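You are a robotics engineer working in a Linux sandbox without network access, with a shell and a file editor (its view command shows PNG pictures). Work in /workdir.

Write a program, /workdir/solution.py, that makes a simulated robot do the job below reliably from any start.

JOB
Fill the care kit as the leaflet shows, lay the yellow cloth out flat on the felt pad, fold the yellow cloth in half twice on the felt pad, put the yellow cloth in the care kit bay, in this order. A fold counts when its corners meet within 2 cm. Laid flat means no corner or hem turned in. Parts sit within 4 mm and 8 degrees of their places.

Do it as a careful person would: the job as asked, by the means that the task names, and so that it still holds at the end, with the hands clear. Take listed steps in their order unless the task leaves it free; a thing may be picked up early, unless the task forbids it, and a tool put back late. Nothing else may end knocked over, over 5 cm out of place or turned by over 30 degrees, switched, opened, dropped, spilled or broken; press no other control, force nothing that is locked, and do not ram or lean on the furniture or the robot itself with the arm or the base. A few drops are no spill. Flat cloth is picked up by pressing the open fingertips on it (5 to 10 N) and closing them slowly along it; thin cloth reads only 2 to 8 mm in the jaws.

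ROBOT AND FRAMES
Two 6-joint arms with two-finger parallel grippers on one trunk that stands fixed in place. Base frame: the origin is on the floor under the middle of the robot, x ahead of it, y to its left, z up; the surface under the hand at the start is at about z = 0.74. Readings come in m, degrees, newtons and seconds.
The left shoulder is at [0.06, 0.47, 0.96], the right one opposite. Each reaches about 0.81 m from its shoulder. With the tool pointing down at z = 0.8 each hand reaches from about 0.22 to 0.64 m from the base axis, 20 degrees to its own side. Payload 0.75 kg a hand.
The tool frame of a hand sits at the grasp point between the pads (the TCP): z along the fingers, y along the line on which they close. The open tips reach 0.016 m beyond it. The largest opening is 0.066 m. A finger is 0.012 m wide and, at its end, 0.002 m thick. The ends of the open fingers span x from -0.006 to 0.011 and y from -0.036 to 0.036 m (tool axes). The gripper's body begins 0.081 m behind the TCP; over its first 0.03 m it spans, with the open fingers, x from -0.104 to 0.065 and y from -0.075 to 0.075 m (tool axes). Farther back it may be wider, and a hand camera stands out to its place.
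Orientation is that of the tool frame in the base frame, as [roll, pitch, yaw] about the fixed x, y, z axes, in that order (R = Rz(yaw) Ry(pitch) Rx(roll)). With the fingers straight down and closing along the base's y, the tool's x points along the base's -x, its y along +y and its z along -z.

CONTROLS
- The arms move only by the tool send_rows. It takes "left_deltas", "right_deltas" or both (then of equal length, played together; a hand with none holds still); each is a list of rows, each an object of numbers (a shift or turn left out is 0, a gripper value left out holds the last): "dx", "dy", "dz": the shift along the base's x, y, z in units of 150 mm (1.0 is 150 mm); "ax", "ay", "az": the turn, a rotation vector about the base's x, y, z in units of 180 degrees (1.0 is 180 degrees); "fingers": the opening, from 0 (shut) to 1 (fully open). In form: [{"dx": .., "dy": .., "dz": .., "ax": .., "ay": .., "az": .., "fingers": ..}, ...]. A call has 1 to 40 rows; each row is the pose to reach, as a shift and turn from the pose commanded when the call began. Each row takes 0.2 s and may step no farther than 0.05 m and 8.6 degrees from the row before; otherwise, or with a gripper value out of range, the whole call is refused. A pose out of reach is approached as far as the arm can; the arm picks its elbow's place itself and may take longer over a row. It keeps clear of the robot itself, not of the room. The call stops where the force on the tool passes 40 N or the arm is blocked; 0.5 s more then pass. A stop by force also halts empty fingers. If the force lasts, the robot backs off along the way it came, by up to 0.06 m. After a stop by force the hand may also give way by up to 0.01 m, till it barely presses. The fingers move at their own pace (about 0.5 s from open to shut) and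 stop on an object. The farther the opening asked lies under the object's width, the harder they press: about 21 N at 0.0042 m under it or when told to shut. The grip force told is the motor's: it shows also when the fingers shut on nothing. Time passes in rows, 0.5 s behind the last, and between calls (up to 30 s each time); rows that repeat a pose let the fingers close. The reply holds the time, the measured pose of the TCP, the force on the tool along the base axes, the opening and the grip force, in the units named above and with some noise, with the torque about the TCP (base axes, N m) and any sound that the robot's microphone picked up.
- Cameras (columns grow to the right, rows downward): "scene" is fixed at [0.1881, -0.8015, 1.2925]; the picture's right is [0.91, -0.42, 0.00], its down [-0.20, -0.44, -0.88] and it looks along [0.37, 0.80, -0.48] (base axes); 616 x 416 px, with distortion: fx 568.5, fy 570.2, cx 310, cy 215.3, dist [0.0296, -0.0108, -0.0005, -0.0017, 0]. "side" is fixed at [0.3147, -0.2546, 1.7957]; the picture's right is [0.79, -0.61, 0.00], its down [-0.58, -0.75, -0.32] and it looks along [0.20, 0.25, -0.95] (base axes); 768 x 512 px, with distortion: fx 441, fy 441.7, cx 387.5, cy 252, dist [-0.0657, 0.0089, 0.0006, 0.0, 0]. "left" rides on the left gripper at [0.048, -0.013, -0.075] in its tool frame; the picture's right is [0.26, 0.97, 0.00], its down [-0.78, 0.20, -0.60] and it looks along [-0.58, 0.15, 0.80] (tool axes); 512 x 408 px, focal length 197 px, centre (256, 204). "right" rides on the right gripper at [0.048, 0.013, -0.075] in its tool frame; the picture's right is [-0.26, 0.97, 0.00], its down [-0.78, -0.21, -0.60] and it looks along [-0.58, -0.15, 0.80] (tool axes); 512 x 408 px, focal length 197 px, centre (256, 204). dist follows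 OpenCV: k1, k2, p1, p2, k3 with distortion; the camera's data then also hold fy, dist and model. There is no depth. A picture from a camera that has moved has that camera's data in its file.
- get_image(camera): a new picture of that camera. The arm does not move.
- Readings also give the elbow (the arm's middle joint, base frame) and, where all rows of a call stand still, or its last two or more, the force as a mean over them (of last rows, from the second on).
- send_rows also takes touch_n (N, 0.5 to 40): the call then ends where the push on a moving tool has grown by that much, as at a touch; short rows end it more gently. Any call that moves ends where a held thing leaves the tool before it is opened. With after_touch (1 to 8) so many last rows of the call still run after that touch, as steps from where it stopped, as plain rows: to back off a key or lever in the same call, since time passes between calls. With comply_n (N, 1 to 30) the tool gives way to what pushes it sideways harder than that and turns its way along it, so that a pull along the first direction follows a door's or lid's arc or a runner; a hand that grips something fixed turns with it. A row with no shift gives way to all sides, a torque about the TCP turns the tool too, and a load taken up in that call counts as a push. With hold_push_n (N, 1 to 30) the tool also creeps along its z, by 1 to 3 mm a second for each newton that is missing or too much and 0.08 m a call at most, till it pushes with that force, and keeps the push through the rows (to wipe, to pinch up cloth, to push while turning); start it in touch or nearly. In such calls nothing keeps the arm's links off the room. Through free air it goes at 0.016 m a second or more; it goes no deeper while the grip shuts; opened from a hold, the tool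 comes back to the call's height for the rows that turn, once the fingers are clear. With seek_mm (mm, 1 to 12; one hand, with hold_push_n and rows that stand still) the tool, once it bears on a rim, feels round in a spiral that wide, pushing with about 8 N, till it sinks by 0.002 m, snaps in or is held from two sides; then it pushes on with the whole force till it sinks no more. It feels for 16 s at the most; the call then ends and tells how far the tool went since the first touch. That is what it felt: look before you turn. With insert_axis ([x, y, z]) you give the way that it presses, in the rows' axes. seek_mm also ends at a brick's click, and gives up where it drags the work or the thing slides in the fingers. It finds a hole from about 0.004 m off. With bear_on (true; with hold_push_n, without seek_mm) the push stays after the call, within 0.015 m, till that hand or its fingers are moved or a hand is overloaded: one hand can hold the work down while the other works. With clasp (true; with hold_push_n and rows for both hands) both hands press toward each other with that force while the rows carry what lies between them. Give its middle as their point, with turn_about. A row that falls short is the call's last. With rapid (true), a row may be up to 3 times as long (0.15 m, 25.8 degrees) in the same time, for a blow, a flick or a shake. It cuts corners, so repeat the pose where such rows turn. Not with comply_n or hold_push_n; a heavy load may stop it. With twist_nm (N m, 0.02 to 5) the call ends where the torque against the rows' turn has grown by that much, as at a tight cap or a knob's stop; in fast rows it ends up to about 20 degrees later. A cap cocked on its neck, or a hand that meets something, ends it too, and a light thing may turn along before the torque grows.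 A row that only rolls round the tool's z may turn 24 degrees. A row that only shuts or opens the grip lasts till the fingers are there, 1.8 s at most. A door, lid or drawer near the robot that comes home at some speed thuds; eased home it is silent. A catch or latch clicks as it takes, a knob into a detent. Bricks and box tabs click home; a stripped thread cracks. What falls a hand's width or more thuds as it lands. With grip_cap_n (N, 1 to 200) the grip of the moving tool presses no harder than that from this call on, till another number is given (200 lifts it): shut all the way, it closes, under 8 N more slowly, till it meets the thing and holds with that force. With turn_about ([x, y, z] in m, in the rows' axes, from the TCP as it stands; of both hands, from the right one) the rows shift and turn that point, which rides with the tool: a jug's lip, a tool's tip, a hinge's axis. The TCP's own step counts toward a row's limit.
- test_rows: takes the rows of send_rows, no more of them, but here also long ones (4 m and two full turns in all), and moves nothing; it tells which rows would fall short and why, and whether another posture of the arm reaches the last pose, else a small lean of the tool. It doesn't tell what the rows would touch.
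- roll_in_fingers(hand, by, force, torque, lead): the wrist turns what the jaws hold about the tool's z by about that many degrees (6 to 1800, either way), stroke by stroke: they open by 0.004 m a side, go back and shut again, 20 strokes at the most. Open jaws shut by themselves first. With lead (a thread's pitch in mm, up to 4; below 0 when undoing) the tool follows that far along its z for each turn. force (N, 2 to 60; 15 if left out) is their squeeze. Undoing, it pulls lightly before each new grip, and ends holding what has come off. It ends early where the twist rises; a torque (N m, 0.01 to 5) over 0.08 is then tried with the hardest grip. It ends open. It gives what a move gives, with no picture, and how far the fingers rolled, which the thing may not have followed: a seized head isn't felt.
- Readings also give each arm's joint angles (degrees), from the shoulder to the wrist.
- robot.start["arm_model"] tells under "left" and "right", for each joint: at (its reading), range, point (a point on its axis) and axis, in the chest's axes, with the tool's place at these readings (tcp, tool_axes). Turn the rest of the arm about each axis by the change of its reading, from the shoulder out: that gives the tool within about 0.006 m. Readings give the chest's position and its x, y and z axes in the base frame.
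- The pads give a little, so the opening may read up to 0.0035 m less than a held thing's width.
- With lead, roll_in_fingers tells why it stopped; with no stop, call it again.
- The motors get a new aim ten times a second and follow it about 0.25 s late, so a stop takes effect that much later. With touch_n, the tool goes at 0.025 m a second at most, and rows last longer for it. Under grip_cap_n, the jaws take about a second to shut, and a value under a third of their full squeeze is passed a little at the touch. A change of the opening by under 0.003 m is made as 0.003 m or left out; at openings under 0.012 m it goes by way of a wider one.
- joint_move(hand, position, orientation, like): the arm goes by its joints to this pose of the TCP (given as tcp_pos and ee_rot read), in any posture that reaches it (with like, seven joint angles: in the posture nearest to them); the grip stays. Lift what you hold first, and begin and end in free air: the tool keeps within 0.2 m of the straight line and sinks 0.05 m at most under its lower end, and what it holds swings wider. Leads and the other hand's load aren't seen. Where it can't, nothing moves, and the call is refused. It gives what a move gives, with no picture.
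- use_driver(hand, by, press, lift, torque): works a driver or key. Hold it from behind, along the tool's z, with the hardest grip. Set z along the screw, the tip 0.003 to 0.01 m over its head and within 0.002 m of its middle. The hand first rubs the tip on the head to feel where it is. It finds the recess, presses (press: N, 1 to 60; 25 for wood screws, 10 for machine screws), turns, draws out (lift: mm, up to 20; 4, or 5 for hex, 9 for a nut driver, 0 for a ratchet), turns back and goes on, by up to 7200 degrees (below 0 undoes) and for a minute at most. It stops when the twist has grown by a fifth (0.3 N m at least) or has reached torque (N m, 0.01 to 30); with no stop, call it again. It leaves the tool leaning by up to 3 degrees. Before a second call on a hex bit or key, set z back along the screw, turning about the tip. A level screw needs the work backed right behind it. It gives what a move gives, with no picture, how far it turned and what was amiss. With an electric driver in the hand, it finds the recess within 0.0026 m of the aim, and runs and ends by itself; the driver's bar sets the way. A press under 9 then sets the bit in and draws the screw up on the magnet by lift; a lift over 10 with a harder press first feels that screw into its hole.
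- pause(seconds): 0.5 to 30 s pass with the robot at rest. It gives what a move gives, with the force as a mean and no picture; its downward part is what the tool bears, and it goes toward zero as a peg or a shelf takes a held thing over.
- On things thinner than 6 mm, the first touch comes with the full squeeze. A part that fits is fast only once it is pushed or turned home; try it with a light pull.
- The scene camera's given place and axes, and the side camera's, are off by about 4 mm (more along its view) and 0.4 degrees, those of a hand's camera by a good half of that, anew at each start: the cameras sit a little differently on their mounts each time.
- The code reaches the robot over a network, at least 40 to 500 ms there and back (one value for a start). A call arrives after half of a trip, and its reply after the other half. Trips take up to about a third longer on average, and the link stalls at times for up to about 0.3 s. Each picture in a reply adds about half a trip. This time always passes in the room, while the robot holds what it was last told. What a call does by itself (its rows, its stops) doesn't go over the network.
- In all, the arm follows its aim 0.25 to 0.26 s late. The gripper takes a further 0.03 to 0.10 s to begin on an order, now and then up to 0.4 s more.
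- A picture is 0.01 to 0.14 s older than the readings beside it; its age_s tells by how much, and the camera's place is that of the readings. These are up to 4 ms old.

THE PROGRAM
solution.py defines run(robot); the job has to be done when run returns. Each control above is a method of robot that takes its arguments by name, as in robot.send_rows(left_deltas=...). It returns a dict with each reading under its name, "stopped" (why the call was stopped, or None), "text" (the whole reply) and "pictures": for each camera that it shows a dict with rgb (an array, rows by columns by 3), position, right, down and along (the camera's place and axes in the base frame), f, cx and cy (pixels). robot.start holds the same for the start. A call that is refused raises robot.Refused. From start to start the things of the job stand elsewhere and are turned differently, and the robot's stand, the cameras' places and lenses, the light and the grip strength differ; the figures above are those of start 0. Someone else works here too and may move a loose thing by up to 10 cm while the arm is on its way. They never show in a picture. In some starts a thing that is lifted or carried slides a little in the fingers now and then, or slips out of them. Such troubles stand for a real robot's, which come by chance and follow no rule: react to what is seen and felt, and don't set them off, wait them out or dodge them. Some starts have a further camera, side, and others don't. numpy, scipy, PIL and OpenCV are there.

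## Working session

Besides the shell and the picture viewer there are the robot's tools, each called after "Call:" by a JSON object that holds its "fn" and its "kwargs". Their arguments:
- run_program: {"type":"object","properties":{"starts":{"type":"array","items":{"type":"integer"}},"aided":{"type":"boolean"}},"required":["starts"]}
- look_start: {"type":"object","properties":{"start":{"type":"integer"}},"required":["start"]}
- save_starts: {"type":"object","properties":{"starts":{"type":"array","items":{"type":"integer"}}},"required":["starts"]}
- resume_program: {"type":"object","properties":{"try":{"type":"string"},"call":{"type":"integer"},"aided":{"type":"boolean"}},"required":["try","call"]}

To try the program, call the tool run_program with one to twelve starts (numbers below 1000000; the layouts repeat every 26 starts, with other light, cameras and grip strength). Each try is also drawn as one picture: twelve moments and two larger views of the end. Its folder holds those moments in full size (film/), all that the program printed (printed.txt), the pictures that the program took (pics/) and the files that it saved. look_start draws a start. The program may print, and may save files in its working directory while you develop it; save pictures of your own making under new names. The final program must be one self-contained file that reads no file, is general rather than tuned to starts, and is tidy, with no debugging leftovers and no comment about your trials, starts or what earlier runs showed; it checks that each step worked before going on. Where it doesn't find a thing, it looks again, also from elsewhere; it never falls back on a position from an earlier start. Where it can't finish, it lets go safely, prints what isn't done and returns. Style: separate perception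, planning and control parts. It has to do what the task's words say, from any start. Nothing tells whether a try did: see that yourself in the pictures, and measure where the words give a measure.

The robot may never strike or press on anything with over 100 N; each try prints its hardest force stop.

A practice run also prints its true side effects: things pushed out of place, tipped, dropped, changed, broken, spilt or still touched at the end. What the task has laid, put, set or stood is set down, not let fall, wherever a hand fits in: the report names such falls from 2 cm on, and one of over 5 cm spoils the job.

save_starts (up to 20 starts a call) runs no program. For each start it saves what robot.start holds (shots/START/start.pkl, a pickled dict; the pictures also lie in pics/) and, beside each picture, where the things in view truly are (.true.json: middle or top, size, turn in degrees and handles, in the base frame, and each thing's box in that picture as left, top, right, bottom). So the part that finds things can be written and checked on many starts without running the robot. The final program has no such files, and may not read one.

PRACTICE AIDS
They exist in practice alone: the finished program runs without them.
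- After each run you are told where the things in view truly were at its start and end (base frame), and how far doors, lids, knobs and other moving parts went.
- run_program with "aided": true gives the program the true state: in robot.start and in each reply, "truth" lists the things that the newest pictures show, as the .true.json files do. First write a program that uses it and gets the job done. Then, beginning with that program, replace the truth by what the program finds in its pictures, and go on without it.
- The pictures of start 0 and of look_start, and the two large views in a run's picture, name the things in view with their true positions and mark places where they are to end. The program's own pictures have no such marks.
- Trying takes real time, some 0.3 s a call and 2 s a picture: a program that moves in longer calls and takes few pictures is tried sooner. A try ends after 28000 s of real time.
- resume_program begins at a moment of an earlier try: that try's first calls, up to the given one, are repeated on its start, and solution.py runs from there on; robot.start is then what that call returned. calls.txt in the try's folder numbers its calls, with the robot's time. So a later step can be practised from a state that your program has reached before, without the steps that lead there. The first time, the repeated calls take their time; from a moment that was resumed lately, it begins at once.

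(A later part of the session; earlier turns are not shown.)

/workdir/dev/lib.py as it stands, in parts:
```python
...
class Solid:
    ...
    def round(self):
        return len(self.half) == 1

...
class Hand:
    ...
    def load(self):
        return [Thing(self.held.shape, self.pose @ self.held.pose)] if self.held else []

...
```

```bash
cd /workdir; for s in 187 188 194; do echo == $s; grep -B14 -A3 "lower corn" runs/150_start$s/log.txt | grep -v "choose\|reg " | cut -c1-210; done; echo; grep -v "choose\|^lane\|out of reach" runs/150_start191/log.txt | awk '/t=1080/{f=1} f' | cut -c1-200 | sed -n 4,40p; echo;  grep -v "choose\|^lane\|out of reach" runs/150_start185/log.txt | awk '/t=1354/{f=1} f' | cut -c1-200 | head -30; cat dev/raw.py
```

```text
== 187
[537] t=1103 fold_once
  scoop right [1.5 1.5] [-3.4  3.7  2.2] gap 0.008
  scoop left [1.5 1.5] [ 0.7 -2.   0.9] gap 0.0022
  scoop left [1.4 1.4] [ 1.7 -0.7  1.1] gap 0.002
lane [0.405 0.191 0.743] -1 0.0
[565] t=1170 lower_hem
  below None
  below ([14.0, -112.0, -3.0], 0.9, [2, 0, -4], [2, -9, -4])
[571] t=1192 lower_hem
  below None
  below ([17.0, -108.0, -3.0], 0.9, [0, 0, -4], [5, -12, -4])
MISHAP the lower corners don't lie open
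[576] t=1202 put_down
shape 0.444 [151. 266.] [151, 237, 105, 252] 0.87 [0.4, 0.5, 1.0, 2.3] [[0, -6], [26, -22], [92, -25], [-3, -10]] (0.44, [[0, 0, 0], [-6, 16, -16], [-82, -229, -16], [41, -239, 11]], [23, 126, 243, 244, 257, 26
[587] t=1222 fold_again
== 188
  pic [649.0, 134.0, 748.0] [[656, -3, 752], [666, 267, 745], [398, 281, 744], [388, 12, 747]] 0.0659
shape 0.973 [286. 277.] [277, 278, 270, 272] 0.96 [0.4, 0.8, 0.8, 0.3] [[-2, -2], [6, -4], [-2, 3], [-4, 1]] (0.97, [[0, 0, 0], [10, 270, -9], [-258, 284, -9], [-268, 15, -6]], [268, 268, 269, 270, 377, 384])
[373] t=611 fold_once
  scoop right [1.5 1.5] [-4.2  3.8  3. ] gap 0.0083
  scoop left [1.5 1.5] [ 0.4 -2.   1.6] gap 0.0025
lane [0.401 0.149 0.743] 0 0.0
[388] t=646 lower_hem
  below None
  below ([36.0, -156.0, -3.0], 1.4, [1, 0, -4], [-8, 8, -4])
[394] t=664 lower_hem
  below None
  below ([48.0, -158.0, -3.0], 1.2, [5, -5, -4], [-7, -5, -4])
MISHAP the lower corners don't lie open
[399] t=673 put_down
shape 0.52 [149. 295.] [139, 283, 149, 278] 0.93 [0.7, 0.5, 1.4, 0.6] [[-4, -4], [43, -11], [43, 8], [-5, 2]] (0.51, [[0, 0, 0], [-20, 272, 0], [81, 282, 26], [92, 18, 17]], [95, 105, 264, 273, 278, 295])
== 194
  STOPPED stopped in row 4 (right hand): the held thing left the tool; the comma
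  scoop right [1.4 1.4] [-3.3  3.9  2.6] gap 0.0025
  scoop left [1.5 1.5] [ 0.8 -0.7  0.4] gap 0.0
  STOPPED stopped in row 4 (left hand): the held thing left the tool; the comman
  scoop left [1.4 1.4] [ 1.7 -0.5  0.6] gap 0.002
lane [0.4   0.2   0.743] 0 0.0
[455] t=811 lower_hem
  below None
  below ([16.0, -148.0, -3.0], 1.4, [0, -10, -5], [-2, -8, -5])
[461] t=830 lower_hem
  below None
  below ([20.0, -149.0, -3.0], 1.3, [0, -9, -4], [-2, -7, -4])
MISHAP the lower corners don't lie open
[466] t=840 put_down
shape 0.551 [155. 287.] [155, 286, 154, 276] 0.97 [0.4, 0.5, 0.5, 0.4] [[-5, -3], [65, -30], [65, 6], [-3, -1]] (0.56, [[0, 0, 0], [14, 273, 0], [100, 265, 19], [84, 15, 3]], [85, 88, 251, 267, 273, 284])
[477] t=858 fold_again
--
  pic [660.0, 302.0, 745.0] [[400, 326, 745], [406, 56, 749], [680, 63, 747], [662, 339, 744]] 0.0034
shape 0.973 [280. 279.] [277, 279, 267, 274] 0.98 [0.5, 0.6, 0.7, 0.3] [[-5, -4], [-2, -7], [-3, -3], [-2, 0]] (0.98, [[0, 0, 0], [6, -270, 4], [280, -263, 1], [267, 12, -1]], [267, 270, 274, 275, 384, 384])
[621] t=1157 fold_once
  scoop right [1.5 1.5] [-1.   3.   3.2] gap 0.0025
  scoop left [1.5 1.5] [ 1.6 -1.7  0.6] gap 0.0026
lane [0.4   0.193 0.743] 0 0.0
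[636] t=1196 lower_hem
  below None
  below ([28.0, -185.0, -3.0], 1.3, [-8, -29, -13], [-9, -29, -13])
[642] t=1215 lower_hem
  below None
  below None
MISHAP the lower corners don't lie open
[647] t=1225 put_down
shape 0.551 [166. 295.] [140, 287, 157, 279] 0.88 [0.4, 0.5, 0.9, 0.6] [[-4, -5], [89, -31], [63, -3], [-3, 4]] (0.54, [[0, 0, 0], [-36, -259, 8], [-83, -292, 1], [-90, -21, 8]], [58, 93, 244, 262, 271, 304])

shape 0.953 [276. 282.] [270, 270, 271, 266] 0.96 [0.3, 1.1, 1.1, 1.2] [[1, 0], [13, 4], [3, 5], [1, 2]] (0.96, [[0, 0, 0], [258, 10, 4], [258, 279, -1], [-10, 263, -6]], [258, 263, 269, 269, 369, 380
[560] t=1098 slide
  slide [0.446 0.351 0.743] [0.2   0.001 0.   ] 3
  pic [593.0, 348.0, 744.0] [[342, 200, 752], [571, 224, 758], [598, 482, 749], [329, 463, 747]] 0.066
shape 0.931 [280. 279.] [247, 262, 274, 266] 0.94 [0.3, 1.5, 1.0, 0.8] [[2, 1], [18, 2], [3, 7], [-2, 3]] (0.93, [[0, 0, 0], [229, 25, 7], [255, 282, 1], [-13, 264, -4]], [230, 258, 264, 269, 340, 380
[570] t=1115 mend
  mend True 1.5 [-19. -33.] [-25. -31.] [52, -15, -18]
  pic [468.0, 317.0, 744.0] [[342, 200, 752], [525, 268, 759], [597, 473, 754], [329, 463, 747]] 0.0039
shape 0.72 [274. 274.] [205, 218, 274, 266] 0.75 [0.5, inf, 1.1, 0.8] [[2, 1], [13, 5], [4, 7], [-2, 4]] (0.72, [[0, 0, 0], [182, 67, 7], [255, 273, 2], [-13, 263, -5]], [194, 219, 263, 268, 277, 374]
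[583] t=1135 mend
  mend False inf [-70. -78.] [-71. -78.] [95, -61, -19]
  pic [616.0, 217.0, 746.0] [[354, 185, 753], [620, 201, 755], [609, 470, 752], [340, 453, 746]] 0.0039
shape 0.973 [279. 282.] [280, 269, 275, 271] 0.97 [0.3, 1.4, 0.9, 0.7] [[1, 1], [17, 7], [3, 7], [-2, 2]] (0.97, [[0, 0, 0], [263, 18, 7], [255, 286, 0], [-14, 269, -6]], [264, 268, 269, 270, 374, 383
[598] t=1160 slide
  slide [0.584 0.356 0.745] [0.051 0.011 0.   ] 4
  pic [643.0, 364.0, 744.0] [[407, 196, 756], [650, 211, 757], [665, 477, 751], [396, 458, 750]] 0.0655
shape 0.949 [284. 277.] [256, 267, 278, 269] 0.95 [0.4, 1.2, 0.9, 0.6] [[0, -2], [12, 4], [6, 6], [-4, 5]] (0.94, [[0, 0, 0], [243, 15, 1], [257, 280, -4], [-11, 262, -6]], [243, 262, 265, 269, 354, 3
[608] t=1174 mend
  mend True 1.2 [-12. -23.] [-15. -20.] [36, -7, -17]
  pic [580.0, 275.0, 747.0] [[407, 195, 756], [591, 251, 762], [666, 473, 752], [396, 458, 750]] 0.0032
shape 0.838 [279. 280.] [266, 189, 278, 269] 0.84 [0.5, 1.8, 1.1, 0.6] [[0, -1], [60, 46], [4, 7], [-3, 5]] (0.82, [[0, 0, 0], [187, 51, 5], [259, 278, -4], [-11, 263, -6]], [194, 238, 263, 270, 290, 
[621] t=1194 mend
  mend False 1.8 [-91. -25.] [-54. -67.] [91, -44, -21]
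[621] t=1194 put_down
shape 0.835 [279. 279.] [266, 187, 277, 269] 0.84 [0.4, 2.2, 0.8, 0.7] [[-1, -1], [59, 47], [3, 7], [-4, 5]] (0.82, [[0, 0, 0], [187, 51, 5], [259, 278, -4], [-11, 263, -6]], [194, 238, 263, 270, 290,
[623] t=1196 mend
  mend True 2.2 [-93. -26.] [-56. -67.] [90, -44, -21]
  pic [455.0, 373.0, 744.0] [[400, 219, 752], [552, 272, 756], [634, 473, 753], [388, 467, 748]] 0.0039
shape 0.61 [271. 252.] [180, 211, 249, 252] 0.7 [0.5, inf, 1.0, 1.2] [[0, -1], [16, 9], [3, 7], [0, 3]] (0.61, [[0, 0, 0], [153, 52, 2], [235, 253, -1], [-11, 247, -6]], [162, 217, 246, 247, 255, 345]
[635] t=1216 mend
  mend False inf [ -80. -105.] [ -81. -105.] [124, -67, -16]
[635] t=1216 put_down
shape 0.613 [271. 253.] [161, 225, 250, 253] 0.7 [0.5, 1.0, 1.0, 1.2] [[1, -2], [0, -1], [4, 6], [1, 4]] (0.61, [[0, 0, 0], [153, 52, 2], [235, 253, -1], [-11, 247, -6]], [162, 217, 246, 247, 255, 345
   reg left tray r0 sup 0.76 n 38 chi 0.4
  pinch left None [-8, 22, -18] [-1.0, -0.0, 1.0] gap 0.003
[644] t=1239 take_lowest
  tip [ 0.1   0.04 -0.  ] 0.9 hem...

[751] t=1354 fold_once
  scoop right [1.5 1.5] [-5.2  4.9  5.9] gap 0.0
  STOPPED stopped in row 5 (right hand): the held thing left the tool; the comma
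  scoop right [1.4 1.4] [-1.9  3.8  5.8] gap 0.0019
   reg left tray r0 sup 0.79 n 54 chi 0.5
  scoop left [1.5 1.5] [ 3.5 -1.8  1.3] gap 0.0
  STOPPED stopped in row 4 (left hand): the held thing left the tool; the comman
  scoop left [1.4 1.4] [ 4.3 -1.9  1.4] gap 0.0024
[791] t=1429 lower_hem
   reg left tray r0 sup 0.79 n 48 chi 0.1
  below ([15.0, 139.0, -3.0], 0.9, [5, -5, -4], [2, -5, -4])
  below ([-8.0, -154.0, -3.0], 1.6, [-5, -36, -16], [0, -48, -16])
  leave [[0.0, 0.0, 0.0], [6.0, 6.0, 16.0]]
  snap [[449.0, 343.0, 750.0], [425.0, 138.0, 766.0]] [[441, 395, 744], [441, 355, 759], [414, 119, 776], [401, 136, 756]] 0.0024 0.0019
  pic [460.0, 351.0, 746.0] [[443, 396, 744], [413, 359, 752], [416, 107, 768], [401, 136, 756]] 0.0621
  pic [433.0, 125.0, 745.0] [[442, 396, 744], [413, 359, 751], [415, 103, 744], [401, 132, 742]] 0.0613
   reg left tray r0 sup 0.15 n 20 chi 0.1
   reg left tray r0 sup 0.14 n 31 chi 1.8
shape 0.509 [152. 296.] [127, 278, 116, 295] 0.89 [1.7, 0.6, 0.9, 0.3] [[8, -5], [135, 1], [120, -14], [5, -4]] (0.51, [[0, 0, 0], [-29, -37, 7], [-27, -293, 0], [-41, -264, -2]], [32, 48, 227, 256, 2
[828] t=1490 fold_again
  felt 1.9 2.0
  scoop left [1.7 7.5] [2.5 6.  0.5] gap 0.0078
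  lifted 0.0024 [0, 0, 0, 0, 0, 0, 0, 0, 0, 0, 0]
  snap [[474.0, 309.0, 786.0], [379.0, -470.0, 983.0]] [[434, 325, 802], [437, 338, 766], [415, 103, 743], [401, 132, 742]] 0.0024 0.0159
  pic [452.0, 71.0, 806.0] [[412, 130, 749], [413, 162, 762], [417, 101, 743], [400, 131, 745]] 0.0402
   reg left tray r0 sup 0.13 n 11 chi 0.8
  pic [429.0, 126.0, 746.0] [[414, 129, 752], [419, 165, 759], [417, 102, 746], [400, 132, 743]] 0.0616
   reg left tray r0 sup 0.17 n 29 chi 2.6
shape 0.266 [147. 157.] [121, 133, 140, 160] 0.9 [1.6, 0.7, 1.1, 0.5] [[9, -3], [129, 0], [147, 68], [9, 92]] (0.28, [[0, 0, 0], [3, 37, 13], [6, -27, -4], [-12, 4, -2]], [13, 28, 36, 39, 39, 66])
   reg right tray r0 sup 0.14 n 31 chi 7.3
"""raw pictures by call number or tag: raw.py run sel,sel cols [width]"""
import sys; from common import *
runs=sorted(glob.glob('/workdir/runs/*'))[-1:] if sys.argv[1]=='last' else sum([sorted(glob.glob(f"/workdir/runs/{r}"+("" if "start" in r else "*"))) for r in sys.argv[1].split(',')],[])
w=int(sys.argv[4]) if len(sys.argv)>4 else 400; ims=[]
for r in runs:
  for e in pickle.load(open(r+'/log.pkl','rb'))['log']:
    if str(e['n']) in sys.argv[2].split(',') or e['tag'] in sys.argv[2].split(','):
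        im=e['pic']['rgb']
        if os.environ.get('CROP'): im=eval('im['+os.environ['CROP']+']')
        im=cv2.resize(im,(w,w*im.shape[0]//im.shape[1]),interpolation=cv2.INTER_AREA); cv2.putText(im,f"{os.path.basename(r).replace('start','')} {e['n']} {e['cam']} {e['tag']}",(4,14),0,.45,(255,0,0),1); ims.append(im)
h=max(i.shape[0] for i in ims); ims=[np.pad(i,((0,h-i.shape[0]),(0,0),(0,0))) for i in ims]
b=sheet(ims,int(sys.argv[3]))
if os.environ.get('ADD'):
    a=cv2.imread('/workdir/view/a.png')[...,::-1]; b=np.vstack([np.pad(i,((0,0),(0,max(a.shape[1],b.shape[1])-i.shape[1]),(0,0))) for i in (a,b)])
save('a',b)
```

```bash
cd /workdir/dev; python raw.py 150_start187,150_start188,150_start194,150_start190 lower_hem 6 330
```

```text
(no output)
```

View /workdir/view/a.png

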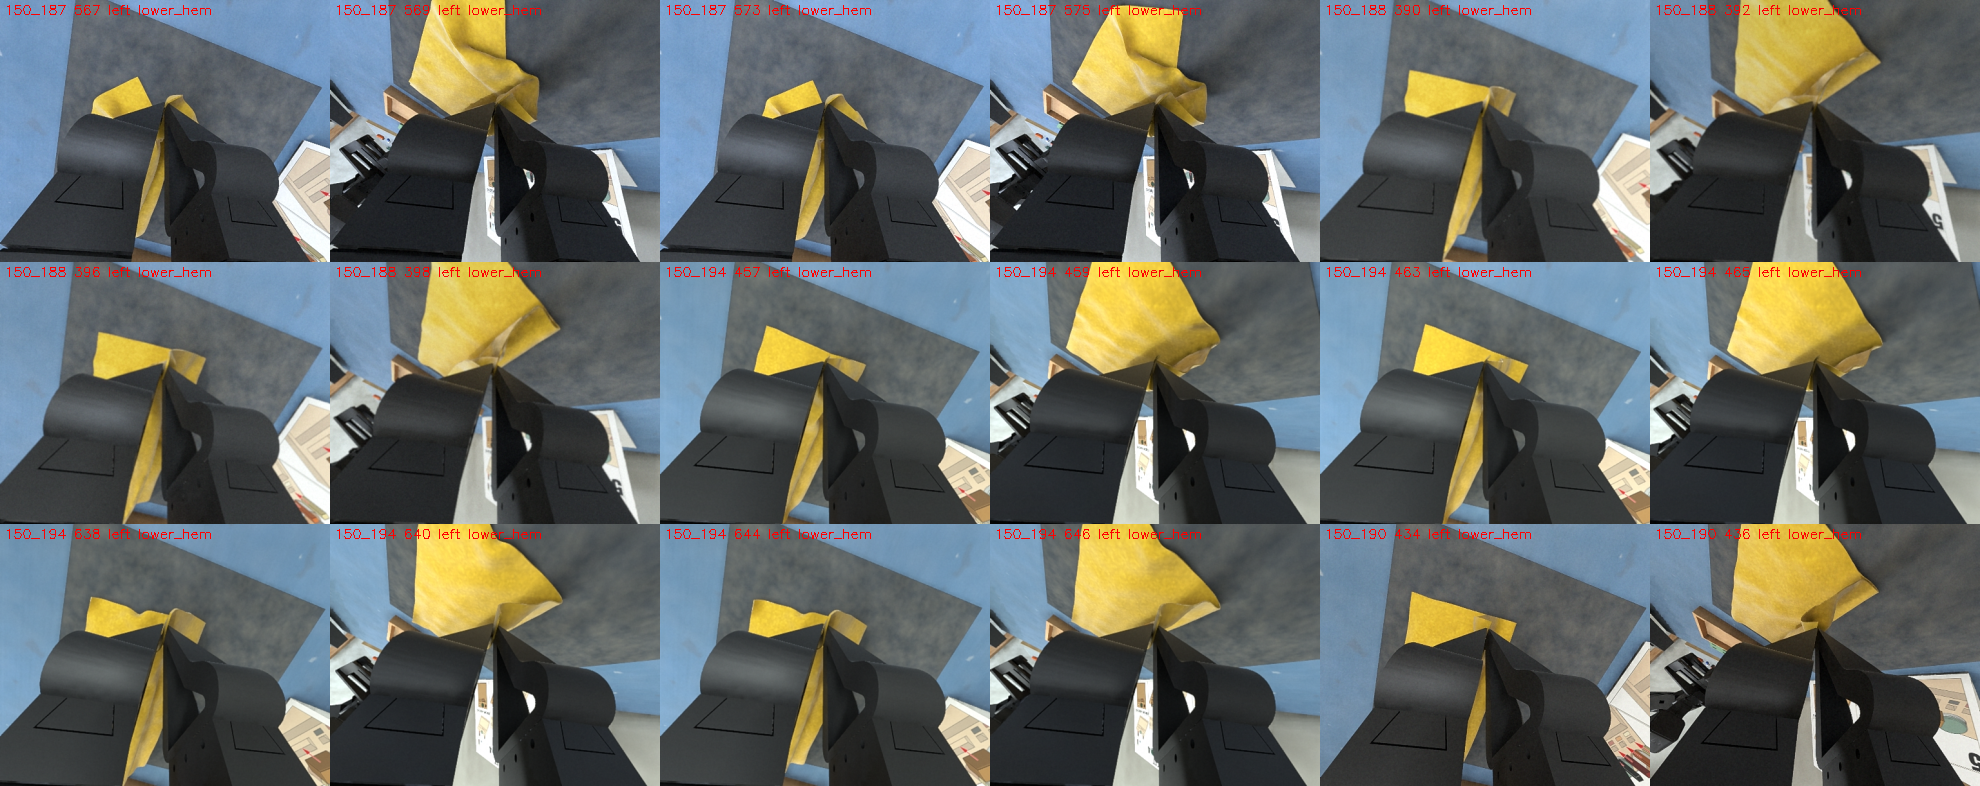

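```bash
cd /workdir/dev; cat common.py; grep -n "class View" -A75 src/c_perception.py | head -150; grep -n "def look" -A22 src/c_perception.py; grep -n "def ground" -A16 src/c_perception.py;  grep -n "def from_tray" -A10 src/c_perception.py
```

```text
import pickle, json, numpy as np, cv2, glob, os
def load(s):
    return pickle.load(open(f'/workdir/shots/{s}/start.pkl','rb'))
def truth(s):
    d={}
    for f in glob.glob(f'/workdir/shots/{s}/pics/*.true.json'):
        for t in json.load(open(f))['things']: d[t['name']]=t
    return d
def save(name,rgb): cv2.imwrite(f'/workdir/view/{name}.png',cv2.cvtColor(np.ascontiguousarray(rgb),cv2.COLOR_RGB2BGR))
def sheet(ims,cols,size=None):
    if size: ims=[cv2.resize(i,size,interpolation=cv2.INTER_AREA) for i in ims]
    h=max(i.shape[0] for i in ims); w=max(i.shape[1] for i in ims)
    rows=(len(ims)+cols-1)//cols
    out=np.zeros((rows*h,cols*w,3),np.uint8)
    for k,i in enumerate(ims):
        if i.ndim==2: i=np.dstack([i]*3)
        out[(k//cols)*h:(k//cols)*h+i.shape[0],(k%cols)*w:(k%cols)*w+i.shape[1]]=i
    return out
31:class View:
32-    """A picture with the camera's pose, in colours that are evened out by the gain."""
33-
34-    def __init__(self, picture, pose, gain):
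35-        self.pose = pose
36-        self.focal = np.array([picture["f"], picture.get("fy", picture["f"])])
37-        self.centre = np.array([picture["cx"], picture["cy"]]) - 0.5
38-        rgb = np.ascontiguousarray(picture["rgb"])
39-        if "dist" in picture:
40-            matrix = np.vstack([np.c_[np.diag(self.focal), self.centre], UP])
41-            rgb = cv2.undistort(rgb, matrix, np.array(picture["dist"], float))
42-        self.rgb = (rgb / gain).astype(np.float32)
43-        self.clear = np.zeros(rgb.shape[:2], np.float32)
44-        self.clear[2:-2, 2:-2] = 1
45-        self._likelihoods = {}
46-        self.expect([])
47-
48-    def project(self, points):
49-        return self.project_local(self.pose.local(points))
50-
51-    def project_local(self, points):
52-        return points[..., :2] / np.maximum(points[..., 2:], 0.004) * self.focal + self.centre
53-
54-    def rays(self, pixels):
55-        flat = (np.asarray(pixels) - self.centre) / self.focal
56-        return np.concatenate([flat, np.ones_like(flat[..., :1])], -1) @ self.pose.R.T
57-
58-    def on_level(self, pixels, height):
59-        rays = self.rays(pixels)
60-        return self.pose.p + rays * (height - self.pose.p[2]) / np.minimum(rays[..., 2:], -1e-3)
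61-
62-    def paint(self, image, points, value, margin=0):
63-        """Fills the picture of the convex hull of points."""
64-        local = self.pose.local(points)
65-        ahead, behind = local[local[:, 2] > 0.004], local[local[:, 2] <= 0.004]
66-        if len(ahead):
67-            a, b = ahead[:, None], behind[None]
68-            crossings = (a + (b - a) * (a[..., 2:] - 0.004) / (a[..., 2:] - b[..., 2:])).reshape(-1, 3)
69-            pixels = self.project_local(np.vstack([ahead, crossings]))
70-            hull = cv2.convexHull(np.round(pixels).astype(np.int32))
71-            cv2.fillConvexPoly(image, hull, value)
72-            if margin:
73-                cv2.polylines(image, [hull], True, value, 2 * margin)
74-
75-    def hide_fingers(self, tool, gap):
76-        for piece, side in itertools.product(FINGER, (1, -1)):
77-            self.paint(self.clear, tool.apply((piece + [0, gap / 2, 0]) * [1, side, 1]), 0, margin=2)
78-
79-    def hide_arm(self, hand):
80-        _, joints, _, _ = hand.kin.chain(hand.posture)
81-        cube = np.array(list(itertools.product((-1, 1), repeat=3)))
82-        for ends in (joints[1:3], joints[2:4]):
83-            self.paint(self.clear, (ends[:, None] + 1.3 * FOREARM_RADIUS * cube).reshape(-1, 3), 0)
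84-        for box in GRIPPER:
85-            self.paint(self.clear, hand.pose.apply(box.mean(0) + cube * (np.ptp(box, axis=0) / 2 + 0.01)), 0)
86-        self.hide_fingers(hand.pose, hand.gap)
87-
88-    def yellowness(self, glare):
89-        """The lack of blue relative to the brightness, which counts only up to that of a glare."""
90-        return (self.rgb[..., 1] - self.rgb[..., 2]) / (np.minimum(self.rgb[..., 1], glare) + 60)
91-
92-    def likelihood(self, material):
93-        if material not in self._likelihoods:
94-            logs = np.log(cv2.GaussianBlur(self.rgb, (0, 0), 0.6) + 8)
95-            tone = np.dstack([logs[..., 0] - logs[..., 1], logs[..., 2] - logs[..., 1], np.log(self.rgb.mean(2) + 8)])
96-            mean, spread = np.array(MATERIALS[material], np.float32)
97-            misfit = (((tone - mean) / spread) ** 2).sum(2)
98-            self._likelihoods[material] = (1 + misfit / 7) ** -5 / (14 * spread.prod()) + np.float32(ODD_COLOUR)
99-        return self._likelihoods[material]
100-
101-    def expect(self, grounds, covers=()):
102-        """Tells what lies behind a thing that is looked for, and what may stand before it."""
103-        self.grounds, self.covers = list(grounds), list(covers)
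104-        self._evidence = {}
105-
106-    def table_top(self):
426:    def look(self):
427-        picture = self.link.picture(self.hand)
428-        self.calibration.moved(self.hand, np.abs(self.joints - self.last_look).max())
429-        self.last_look = self.joints
430-        if self.gain is None:
431-            self.gain = table_gain(picture["rgb"])
432-        view = View(picture, self.camera, self.gain)
433-        view.hide_fingers(self.pose, self.gap)
434-        return view
435-
436-    def register_fingers(self, view):
437-        """Finds the camera's seat from a picture of the open fingers. Tells whether they were made out."""
438-        mirror = [1, np.sign(self.mount.p[1]), 1]
439-        outline = Outline.join([Outline.of_lines(edge * mirror, 0.001) for edge in FINGER_EDGES])
440-        view.clear[:] = 1
441-        for last in (False, True):
442-            J = self.calibration.effects(self, self.pose)
443-            fit = fit_outline(view, outline, self.pose, self.calibration.basis(J), noise=1.2)
444-            if fit.support > 0.7:
445-                self.calibration.learn(J, fit.step, fit.doubt if last else None)
446-                view.pose = self.camera
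447-        view.hide_fingers(self.pose, self.gap)
448-        return fit.support > 0.7
--
551:    def look(self, hand):
552-        """A picture from a hand, its pose corrected by the landmarks in it."""
553-        view = hand.look()
554-        if not hand.seated and hand.gap > OPENING - 0.002:
555-            hand.seated = hand.register_fingers(view)
556-        clear, view.registered = view.clear, {}
557-        cloth = cv2.morphologyEx((view.yellowness(np.inf) > 0.3).astype(np.uint8), cv2.MORPH_OPEN, np.ones((7, 7)))
558-        view.clear = clear * (1 - cv2.dilate(cloth, np.ones((13, 13))))
559-        for name in self.LANDMARKS:
560-            if name in self.things:
561-                self._expect([view], name)
562-                view.registered[name] = self._register(hand, view, name)
563-        view.clear = clear
564-        self._follow_landmarks()
565-        return view
566-
567-    def find_landmark(self, name, hand, view):
568-        """Looks for the tray or the pad anywhere in a hand's view. Tells whether it was found."""
569-        views, before = [view, self.fixed_view()], self.calibration.landmark(name)
570-        self._expect(views, name, covered=False)
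571-        pose = search(views, SHAPES[name], [STANDING], range(-60, 91, 30)).pose
572-        for turn in (0, np.pi, np.pi / 2):
573-            self.calibration.place(name, pose @ upright(0, 0, 0, turn))
502:    def ground(self, points):
503-        """The points dropped onto the table, the pad or the floor of the bay."""
504-        height = TABLE
505-        for name, area, level in (("pad", PAD.solids[0], FELT), ("tray", BAY, TABLE + BAY.bottom)):
506-            within = np.abs(self.things[name].pose.local(points)[..., :2] - area.centre) < area.half
507-            height = np.where(within.all(-1), level, height)
508-        return np.concatenate([points[..., :2], height[..., None]], -1)
509-
510-    def surface(self, points):
511-        """The points dropped onto the ground or the top of the tray."""
512-        dropped = self.ground(points)
513-        dropped[(self.from_tray(points) < 0) & (dropped[..., 2] == TABLE), 2] += TRAY_HEIGHT
514-        return dropped
515-
516-    def from_tray(self, points):
517-        """How far points lie outside of the tray's outline."""
518-        return (np.abs(self.things["tray"].pose.local(points)[..., :2]) - TRAY.solids[0].half).max(-1)
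516:    def from_tray(self, points):
517-        """How far points lie outside of the tray's outline."""
518-        return (np.abs(self.things["tray"].pose.local(points)[..., :2]) - TRAY.solids[0].half).max(-1)
519-
520-    def from_pad_edge(self, points):
521-        beyond = np.abs(self.things["pad"].pose.local(points)[..., :2]) - PAD.solids[0].half
522-        return np.abs(beyond.max(-1))
523-
524-    def _follow_landmarks(self):
525-        for name in self.things.keys() & self.LANDMARKS:
526-            self.put(name, self.calibration.landmark(name))
```

```bash
cd /workdir; grep -v "choose\|^lane\|out of reach" runs/150_start191/log.txt | awk '/t=1239/{f=1} f' | cut -c1-160 | head -50; echo;  grep -v "choose\|^lane\|out of reach" runs/150_start185/log.txt | awk '/t=1490/{f=1} f' | cut -c1-200 | sed -n 11,40p; cd dev; python - <<'E'
import pickle,numpy as np
for s in (185,191):
    L=pickle.load(open(f'/workdir/runs/150_start{s}/log.pkl','rb'))['log']; last=None
    for e in L:
        t=e['truth'].get('care kit tray')
        if t:
            v=np.r_[np.array(t['centre'][:2])*1000,t['yaw']]
            if last is None or np.abs(v-last).max()>6: print(s,e['n'],e['tag'],round(e['read']['clock']),v.round(),t.get('tilt')); last=v
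E
```

```text
[644] t=1239 take_lowest
  tip [ 0.1   0.04 -0.  ] 0.9 hem...
  pinch right None [8, -1, -3] [-0.0, 1.0, 3.0] gap 0.0023
[659] t=1280 take_apex
  span 0.226
  apex [ 0.19  0.16 -0.  ] [0.17 0.22] 0.7 T
   reg left tray r0 sup 0.72 n 60 chi 0.3
  pinch left 0.3 [19, 18, -22] [2.0, 4.0, 3.0] gap 0.0018
[680] t=1330 take_neighbour
  span 0.311
   reg right pad r0 sup 0.61 n 59 chi 0.6
  spread 0.43 False
  pinch right 0.8 [-22, -13, -26] [-2.0, 4.0, 5.0] gap 0.0032
[699] t=1375 lay_flat
  span 0.196
shape 0.71 [245. 348.] [181, 294, 248, 232] 0.65 [1.8, 41.1, 1.3, 2.1] [[6, -2], [23, -69], [17, 8], [3, 1]] (0.68, [[0, 0, 0], [159, 24, -3], [121, 238, 13], [
  pinch left 0.7 [12, 30, -26] [4.0, 2.0, 2.0] gap 0.0028
[721] t=1432 take_lowest
  tip [0.03 0.03 0.  ] 3.8 ins...
  pinch right None [40, 36, -16] [-1.0, 5.0, 5.0] gap 0.003
[735] t=1469 take_apex
  span 0.253
  apex [ 0.16 -0.02  0.  ] [0.04 0.18] 1.1 F
  pinch left 1.0 [18, 2, -20] [2.0, 1.0, 2.0] gap 0.0007
   reg left tray r0 sup 0.75 n 53 chi 0.0
  pinch left 1.5 [21, 1, -14] [3.0, 3.0, 1.0] gap 0.0023
[763] t=1534 take_neighbour
  span 0.18
   reg right pad r0 sup 0.33 n 26 chi 0.1
  spread 0.3 False
  pinch right 4.9 [-12, -15, -5] [8.0, -2.0, 8.0] gap 0.0108
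[783] t=1579 lay_flat
MISHAP the cloth is not in the fingers
[784] t=1586 put_down
  STOPPED stopped in row 4 (right hand): the force on the tool passed its limit 
  STOPPED stopped (right hand): the force on the tool passed its limit at 40 N (
   reg left tray r0 sup 0.01 n 1 chi 0.1
shape 0.432 [272. 208.] [297, 54, 230, 202] 0.6 [0.7, inf, 1.3, 0.5] [[1, 2], [-33, -47], [-3, -2], [-17, 55]] (0.46, [[0, 0, 0], [-162, -89, 0], [-52, 18, 34],
   reg left tray r0 sup 0.03 n 3 chi 1.1
  pinch left None [-8, 10, -16] [3.0, 1.0, 2.0] gap 0.003
[803] t=1641 take_lowest
TIME (0.44, [[0, 0, 0], [-156, -94, 0], [-50, 8, 40], [172, -84, 0]], [65, 152, 182, 191, 244, 328])
PARTS [([-379, 332, -18], 90, 0), ([-66, -27, -56], 74, 0), ([-177, 372, -758], 89, 0), ([-30, -13, 25], 74, 0), ([-20, -18, 2], 82, 29), ([-21, -17, 9], 82, 0)

   reg right tray r0 sup 0.14 n 31 chi 7.3
   reg right tray r0 sup 0.14 n 32 chi 0.6
[866] t=1556 stow
  stow left [-0.004  0.136 -0.006] 113
  felt -1.2 3.7
  scoop left [ 3.5 14.1] [  0.4 -11.9   7.7] gap 0.0127
   reg left pad r0 sup 0.76 n 64 chi 1.0
  lifted 0.0108 [0, 0, 0, 0, 0, 0, 0, 1, 1, 1, 1]
  snap [[468.0, 123.0, 764.0], [381.0, -471.0, 982.0]] [[405, 145, 752], [410, 180, 763], [414, 123, 758], [396, 146, 743]] 0.0108 0.0659
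  snap [[505.0, -28.0, 753.0], [381.0, -471.0, 983.0]] [[404, 144, 750], [410, 179, 762], [414, 115, 741], [396, 146, 745]] 0.0119 0.0659
  pic [505.0, -28.0, 753.0] [[404, 144, 750], [410, 179, 762], [414, 115, 741], [396, 146, 745]] 0.0119
  snap [[503.0, -28.0, 834.0], [380.0, -471.0, 983.0]] [[404, 144, 750], [410, 179, 762], [414, 115, 741], [396, 146, 745]] 0.0451 0.0659
   reg right tray r0 sup 0.05 n 14 chi 1.9
   reg right tray r0 sup 0.09 n 20 chi 1.4
shape 0.333 [323. 175.] [316, 65, 313, 167] 0.46 [0.3, 0.7, 0.8, 1.5] [[161, -352], [383, -127], [336, -81], [57, -222]] (0.27, [[0, 0, 0], [6, 35, 12], [10, -29, -9], [-8, 2, -5]], [10, 32, 36, 37, 4
[891] t=1596 put_down
   reg right tray r0 sup 0.08 n 18 chi 0.5
shape 0.298 [315. 164.] [311, 69, 302, 155] 0.45 [0.5, 0.7, 3.1, 1.6] [[156, -343], [377, -126], [327, -79], [60, -221]] (0.27, [[0, 0, 0], [6, 35, 12], [10, -29, -9], [-8, 2, -5]], [10, 32, 36, 37, 4
[894] t=1601 put_down
   reg right tray r0 sup 0.11 n 23 chi 2.5
shape 0.326 [344. 165.] [345, 58, 323, 166] 0.45 [0.6, 3.4, 2.2, 1.8] [[156, -345], [384, -86], [327, -76], [41, -225]] (0.27, [[0, 0, 0], [6, 35, 12], [10, -29, -9], [-8, 2, -5]], [10, 32, 36, 37, 40
[896] t=1603 put_down
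   reg right tray r0 sup 0.10 n 22 chi 0.3
shape 0.309 [315. 164.] [309, 70, 301, 156] 0.47 [0.3, 0.7, 3.2, 1.5] [[157, -344], [377, -127], [325, -80], [59, -222]] (0.27, [[0, 0, 0], [6, 35, 12], [10, -29, -9], [-8, 2, -5]], [10, 32, 36, 37, 4
[898] t=1606 put_down
   reg right tray r0 sup 0.08 n 17 chi 0.7
shape 0.295 [316. 164.] [311, 68, 302, 155] 0.45 [0.8, 0.6, 2.8, 1.6] [[156, -344], [378, -126], [329, -78], [62, -220]] (0.27, [[0, 0, 0], [6, 35, 12], [10, -29, -9], [-8, 2, -5]], [10, 32, 36, 37, 4
[900] t=1609 put_down
   reg right tray r0 sup 0.10 n 21 chi 0.1
shape 0.327 [335. 166.] [334, 55, 324, 168] 0.46 [0.6, 2.2, 2.9, 1.9] [[157, -345], [379, -96], [328, -77], [40, -224]] (0.27, [[0, 0, 0], [6, 35, 12], [10, -29, -9], [-8, 2, -5]], [10, 32, 36, 37, 40
185 4  5 [575.  36. -89.] 0
185 85 small oil bottle 159 [506.  73. -89.] 0
185 99 small oil bottle 185 [491.  67. -89.] 0
185 525 push_tray_back 868 [555.  38. -88.] 0
185 821 snap 1481 [552.  24. -80.] 0
185 878 stow 1575 [530.  42. -81.] 5
185 881 snap 1583 [603. -52. -45.] 0
191 4  5 [492.  53. -93.] 0
191 796 put_down 1616 [ 375. -516. -178.] 74
```

```bash
cd /workdir; for s in 183 193 182 184 190; do echo == $s; grep -v "choose\|^lane\|out of reach\|reg " runs/150_start$s/log.txt | awk '/fold_again/{f=1} f' | sed -E 's/\[\[[-0-9, ]+\], \[[-0-9, ]+\], \[[-0-9, ]+\], \[[-0-9, ]+\]\] \(/(/' | cut -c1-190 | head -23 | grep -v felt; done
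```

```text
== 183
[527] t=939 fold_again
  scoop left [1.4 7.2] [2.2 3.1 0.1] gap 0.0078
  lifted 0.0075 [0, 0, 0, 0, 0, 0, 0, 0, 0, 1, 1]
  snap [[453.0, 199.0, 785.0], [379.0, -470.0, 983.0]] [[411, 194, 812], [419, 8, 746], [415, 5, 744], [423, 216, 807]] 0.0075 0.0156
  pic [465.0, -26.0, 811.0] [[445, 8, 756], [419, 8, 746], [415, 5, 744], [422, 20, 751]] 0.0399
  pic [437.0, 29.0, 747.0] [[444, 9, 755], [419, 6, 746], [415, 5, 744], [418, 22, 750]] 0.0621
shape 0.259 [148. 143.] [138, 140, 142, 137] 0.96 [0.4, 0.6, 0.9, 0.6] (0.26, [[0, 0, 0], [-24, -2, -8], [-28, -3, -10], [-25, 13, -6]], [5, 15, 17, 25, 29, 30])
[563] t=998 stow
  stow right [ 0.023  0.18  -0.003] 120
  scoop right [ 2.1 12.7] [ 1.8 -1.4  4.4] gap 0.0029
  lifted 0.0029 [0, 0, 0, 1, 1, 1, 1, 1, 1, 1, 1]
  snap [[381.0, 470.0, 982.0], [478.0, 37.0, 766.0]] [[451, 3, 761], [435, -2, 747], [420, 0, 744], [423, 15, 757]] 0.066 0.0029
  snap [[381.0, 470.0, 982.0], [452.0, -176.0, 756.0]] [[412, -208, 748], [426, -182, 747], [353, -41, 763], [394, -191, 766]] 0.066 0.0027
  pic [452.0, -176.0, 756.0] [[412, -208, 748], [426, -182, 747], [353, -41, 763], [394, -191, 766]] 0.0027
  snap [[381.0, 470.0, 982.0], [450.0, -176.0, 836.0]] [[407, -202, 747], [422, -179, 747], [353, -42, 763], [386, -181, 757]] 0.066 0.0449
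shape 0.334 [176. 218.] [90, 140, 175, 185] 0.68 [2.2, 0.4, 2.3, 1.4] (0.32, [[0, 0, 0], [15, 23, 0], [-54, 160, 16], [-21, 21, 10]], [27, 31, 37, 143, 154, 170])
[587] t=1036 put_down
shape 0.339 [188. 207.] [93, 142, 193, 183] 0.68 [2.4, 0.5, 0.8, 0.5] (0.32, [[0, 0, 0], [15, 23, 0], [-54, 160, 16], [-21, 21, 10]], [27, 31, 37, 143, 154, 170])
[591] t=1044 put_down
shape 0.339 [198. 199.] [130, 140, 158, 182] 0.68 [1.8, 0.5, 1.4, 1.2] (0.32, [[0, 0, 0], [15, 23, 0], [-54, 160, 16], [-21, 21, 10]], [27, 31, 37, 143, 154, 170])
[593] t=1046 put_down
== 193
[420] t=908 fold_again
  scoop left [1.6 7.4] [4.1 5.  1.4] gap 0.0071
  lifted 0.0068 [0, 0, 0, 0, 0, 0, 0, 0, 0, 0, 0]
  snap [[454.0, 243.0, 785.0], [379.0, -470.0, 983.0]] [[413, 261, 802], [412, 262, 785], [407, 47, 745], [411, 50, 748]] 0.0068 0.0158
  pic [454.0, 17.0, 809.0] [[410, 52, 760], [409, 74, 763], [407, 47, 745], [410, 50, 749]] 0.0397
  pic [429.0, 69.0, 747.0] [[409, 49, 748], [406, 64, 761], [407, 47, 744], [410, 50, 746]] 0.062
shape 0.256 [146. 141.] [137, 137, 142, 140] 0.97 [0.3, 0.6, 1.1, 0.5] (0.27, [[0, 0, 0], [-4, 14, 8], [-2, -2, -7], [1, 1, -4]], [4, 5, 8, 17, 18, 22])
[453] t=976 stow
  stow right [ 0.021  0.208 -0.003] 119
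  scoop right [ 2.8 13.4] [-0.1 -0.1  6.3] gap 0.0037
  lifted 0.0037 [0, 0, 0, 0, 1, 1, 1, 1, 1, 1, 1]
  snap [[380.0, 471.0, 983.0], [470.0, 76.0, 766.0]] [[408, 50, 759], [405, 65, 763], [409, 46, 744], [413, 50, 752]] 0.0657 0.0037
  snap [[380.0, 471.0, 983.0], [450.0, -166.0, 756.0]] [[392, -193, 756], [387, -176, 764], [333, -55, 769], [395, -190, 753]] 0.0657 0.0037
  pic [450.0, -166.0, 756.0] [[392, -193, 756], [387, -176, 764], [333, -55, 769], [395, -190, 753]] 0.0037
  snap [[380.0, 471.0, 983.0], [451.0, -165.0, 835.0]] [[391, -192, 752], [386, -179, 760], [333, -55, 769], [393, -190, 748]] 0.0657 0.0446
shape 0.333 [193. 196.] [121, 154, 165, 170] 0.69 [0.7, 0.4, 3.4, inf] (0.32, [[0, 0, 0], [-5, 13, 8], [-58, 137, 17], [2, 2, -4]], [5, 16, 18, 135, 149, 150])
  STOPPED stopped in row 3 (left hand): the held thing left the tool; the comman
  STOPPED stopped in row 3 (left hand): the held thing left the tool; the comman
  pinch left None [-2, 3, -43] [-2.0, -1.0, 2.0] gap 0.0015
[484] t=1040 take_lowest
  tip [ 0.07 -0.03  0.  ] 1.3 ins...
== 182
[490] t=844 fold_again
  scoop left [1.6 7.4] [ 0.4  3.2 -0.7] gap 0.0029
  lifted 0.0029 [0, 0, 0, 0, 0, 0, 0, 0, 0, 0, 0]
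  snap [[460.0, 263.0, 783.0], [379.0, -470.0, 983.0]] [[409, 66, 744], [441, 279, 783], [418, 266, 809], [416, 65, 754]] 0.0029 0.016
  pic [449.0, 32.0, 809.0] [[408, 66, 744], [422, 90, 764], [408, 75, 752], [415, 63, 750]] 0.0402
  pic [425.0, 85.0, 749.0] [[408, 66, 744], [421, 76, 762], [408, 75, 751], [415, 63, 750]] 0.0616
shape 0.258 [145. 146.] [139, 139, 139, 138] 0.95 [1.0, 0.8, 1.0, 0.5] (0.27, [[0, 0, 0], [13, 10, 17], [0, 9, 7], [7, -3, 6]], [10, 11, 14, 16, 18, 24])
[526] t=902 stow
  stow right [ 0.005  0.203 -0.003] 117
  scoop right [ 2.7 13.3] [ 4.  -1.7  6.2] gap 0.0043
  lifted 0.0041 [0, 0, 0, 0, 1, 1, 1, 1, 1, 1, 1]
  snap [[381.0, 471.0, 983.0], [469.0, 95.0, 769.0]] [[413, 64, 744], [425, 91, 779], [413, 68, 757], [424, 58, 751]] 0.0657 0.0041
  snap [[380.0, 471.0, 983.0], [440.0, -138.0, 757.0]] [[374, -147, 747], [399, -155, 774], [385, -167, 757], [388, -166, 753]] 0.0657 0.0041
  pic [440.0, -138.0, 757.0] [[374, -147, 747], [399, -155, 774], [385, -167, 757], [388, -166, 753]] 0.0041
  snap [[380.0, 471.0, 983.0], [441.0, -138.0, 834.0]] [[372, -144, 747], [397, -155, 764], [380, -163, 755], [384, -164, 752]] 0.0657 0.0454
shape 0.263 [148. 157.] [114, 149, 146, 145] 0.89 [1.8, 0.5, 0.8, 0.4] (0.26, [[0, 0, 0], [25, -11, 17], [8, -19, 8], [12, -20, 5]], [5, 20, 21, 22, 24, 32])
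[549] t=936 stow
  stow right [-0.015 -0.017  0.   ] 119
  scoop right [ 2.6 13.2] [ 5.6 -3.7  1.6] gap 0.0071
  lifted 0.0041 [0, 0, 0, 0, 0, 1, 1, 0, 1, 1, 1]
== 184
[529] t=850 fold_again
  scoop left [0.9 6.7] [2.7 3.3 0. ] gap 0.0065
  lifted 0.0037 [0, 0, 0, 0, 0, 0, 0, 0, 0, 1, 1]
  snap [[448.0, 295.0, 785.0], [379.0, -471.0, 983.0]] [[418, 97, 744], [423, 313, 784], [413, 297, 802], [414, 106, 754]] 0.0037 0.016
  pic [463.0, 73.0, 812.0] [[418, 97, 744], [425, 106, 769], [424, 100, 762], [413, 104, 751]] 0.0405
  pic [437.0, 125.0, 747.0] [[418, 97, 744], [418, 105, 753], [423, 96, 748], [413, 107, 749]] 0.0619
shape 0.259 [146. 142.] [136, 140, 146, 136] 0.98 [1.2, 0.6, 0.7, 0.4] (0.26, [[0, 0, 0], [0, 7, 10], [5, -1, 11], [-5, 9, 5]], [7, 9, 11, 12, 12, 15])
[563] t=902 stow
  stow left [ 0.051  0.198 -0.003] 122
  scoop left [ 2.8 13.4] [ 0.2 -2.5  1.7] gap 0.0048
  lifted 0.0048 [0, 0, 0, 0, 0, 0, 1, 1, 1, 1, 1]
  snap [[476.0, 133.0, 762.0], [382.0, -470.0, 983.0]] [[420, 95, 744], [424, 103, 753], [419, 98, 751], [414, 105, 749]] 0.0048 0.066
  snap [[440.0, -101.0, 755.0], [381.0, -470.0, 983.0]] [[381, -137, 747], [389, -133, 760], [383, -137, 759], [378, -130, 753]] 0.0044 0.066
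  pic [440.0, -101.0, 755.0] [[382, -137, 747], [389, -133, 760], [383, -137, 759], [378, -130, 753]] 0.0044
  snap [[443.0, -104.0, 838.0], [381.0, -470.0, 983.0]] [[374, -127, 747], [380, -124, 757], [377, -129, 757], [370, -121, 753]] 0.0445 0.066
shape 0.258 [148. 141.] [129, 139, 148, 140] 0.97 [1.0, 1.0, 0.7, 0.8] (0.26, [[0, 0, 0], [6, 3, 10], [3, -2, 10], [-4, 6, 6]], [6, 9, 11, 11, 11, 12])
DONE 939.2 (0.26, [[0, 0, 0], [6, 3, 10], [3, -2, 10], [-4, 6, 6]], [6, 9, 11, 11, 11, 12])
[587] t=939 inspect
   stands small oil bottle 0.53 40
PARTS [([1, 0, 0], 0, 0), ([-1, -1, 0], 0, 0), ([-1, -1, 0], 0, 0), ([-1, 0, 0], 0, 1), ([-1, -2, 0], 0, -1), ([-1, -2, 0], 0, -1), ([0, -1, 0], 0, 1), ([0, -1, 0], 0, 0)]
FILLED 943.1 []
== 190
[450] t=814 fold_again
  scoop left [1.4 7.2] [2.6 4.6 0.1] gap 0.0068
  lifted 0.0041 [0, 0, 0, 0, 0, 0, 0, 0, 0, 1, 1]
  snap [[464.0, 283.0, 785.0], [380.0, -470.0, 982.0]] [[425, 89, 744], [426, 313, 784], [423, 303, 802], [431, 96, 752]] 0.0041 0.0459
  pic [468.0, 58.0, 809.0] [[425, 89, 744], [423, 108, 771], [429, 96, 765], [427, 93, 748]] 0.0398
  pic [442.0, 108.0, 749.0] [[424, 89, 744], [422, 98, 759], [427, 90, 754], [425, 93, 746]] 0.0622
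shape 0.258 [147. 142.] [140, 137, 145, 142] 0.97 [0.7, 0.4, 0.6, 0.6] (0.25, [[0, 0, 0], [-2, 9, 15], [3, 1, 10], [1, 4, 2]], [5, 9, 10, 11, 14, 18])
[484] t=872 stow
  stow left [ 0.043  0.194 -0.003] 120
  scoop left [ 3.3 13.9] [-2.3 -5.4  3.1] gap 0.0037
  lifted 0.0037 [0, 0, 0, 0, 0, 1, 1, 1, 1, 1, 1]
  snap [[482.0, 118.0, 766.0], [381.0, -470.0, 982.0]] [[424, 90, 744], [416, 113, 759], [419, 95, 757], [425, 94, 747]] 0.0037 0.066
  snap [[439.0, -110.0, 758.0], [381.0, -470.0, 982.0]] [[379, -124, 747], [387, -133, 764], [383, -141, 755], [384, -139, 749]] 0.0037 0.066
  pic [439.0, -110.0, 758.0] [[379, -124, 747], [387, -133, 764], [383, -141, 755], [384, -139, 749]] 0.0037
  snap [[440.0, -111.0, 840.0], [381.0, -470.0, 982.0]] [[374, -118, 747], [375, -127, 758], [377, -135, 753], [377, -133, 749]] 0.0449 0.066
shape 0.266 [147. 149.] [139, 141, 140, 147] 0.96 [0.4, 0.5, 0.9, 0.9] (0.26, [[0, 0, 0], [1, -9, 11], [3, -17, 6], [3, -15, 2]], [4, 10, 11, 14, 15, 18])
DONE 910.5 (0.26, [[0, 0, 0], [1, -9, 11], [3, -17, 6], [3, -15, 2]], [4, 10, 11, 14, 15, 18])
[508] t=910 inspect
   stands cream filler stick 0.50 22
PARTS [([-1, 1, 0], 0, 0), ([-1, 1, 0], 0, 0), ([-1, 1, 0], 0, 0), ([1, 0, 0], 0, 1), ([-1, 1, 0], 0, 0), ([0, 1, 0], 0, 1), ([0, 2, 0], 0, 0), ([-1, 1, 0], 0, 1)]
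FILLED 914.3 []
```

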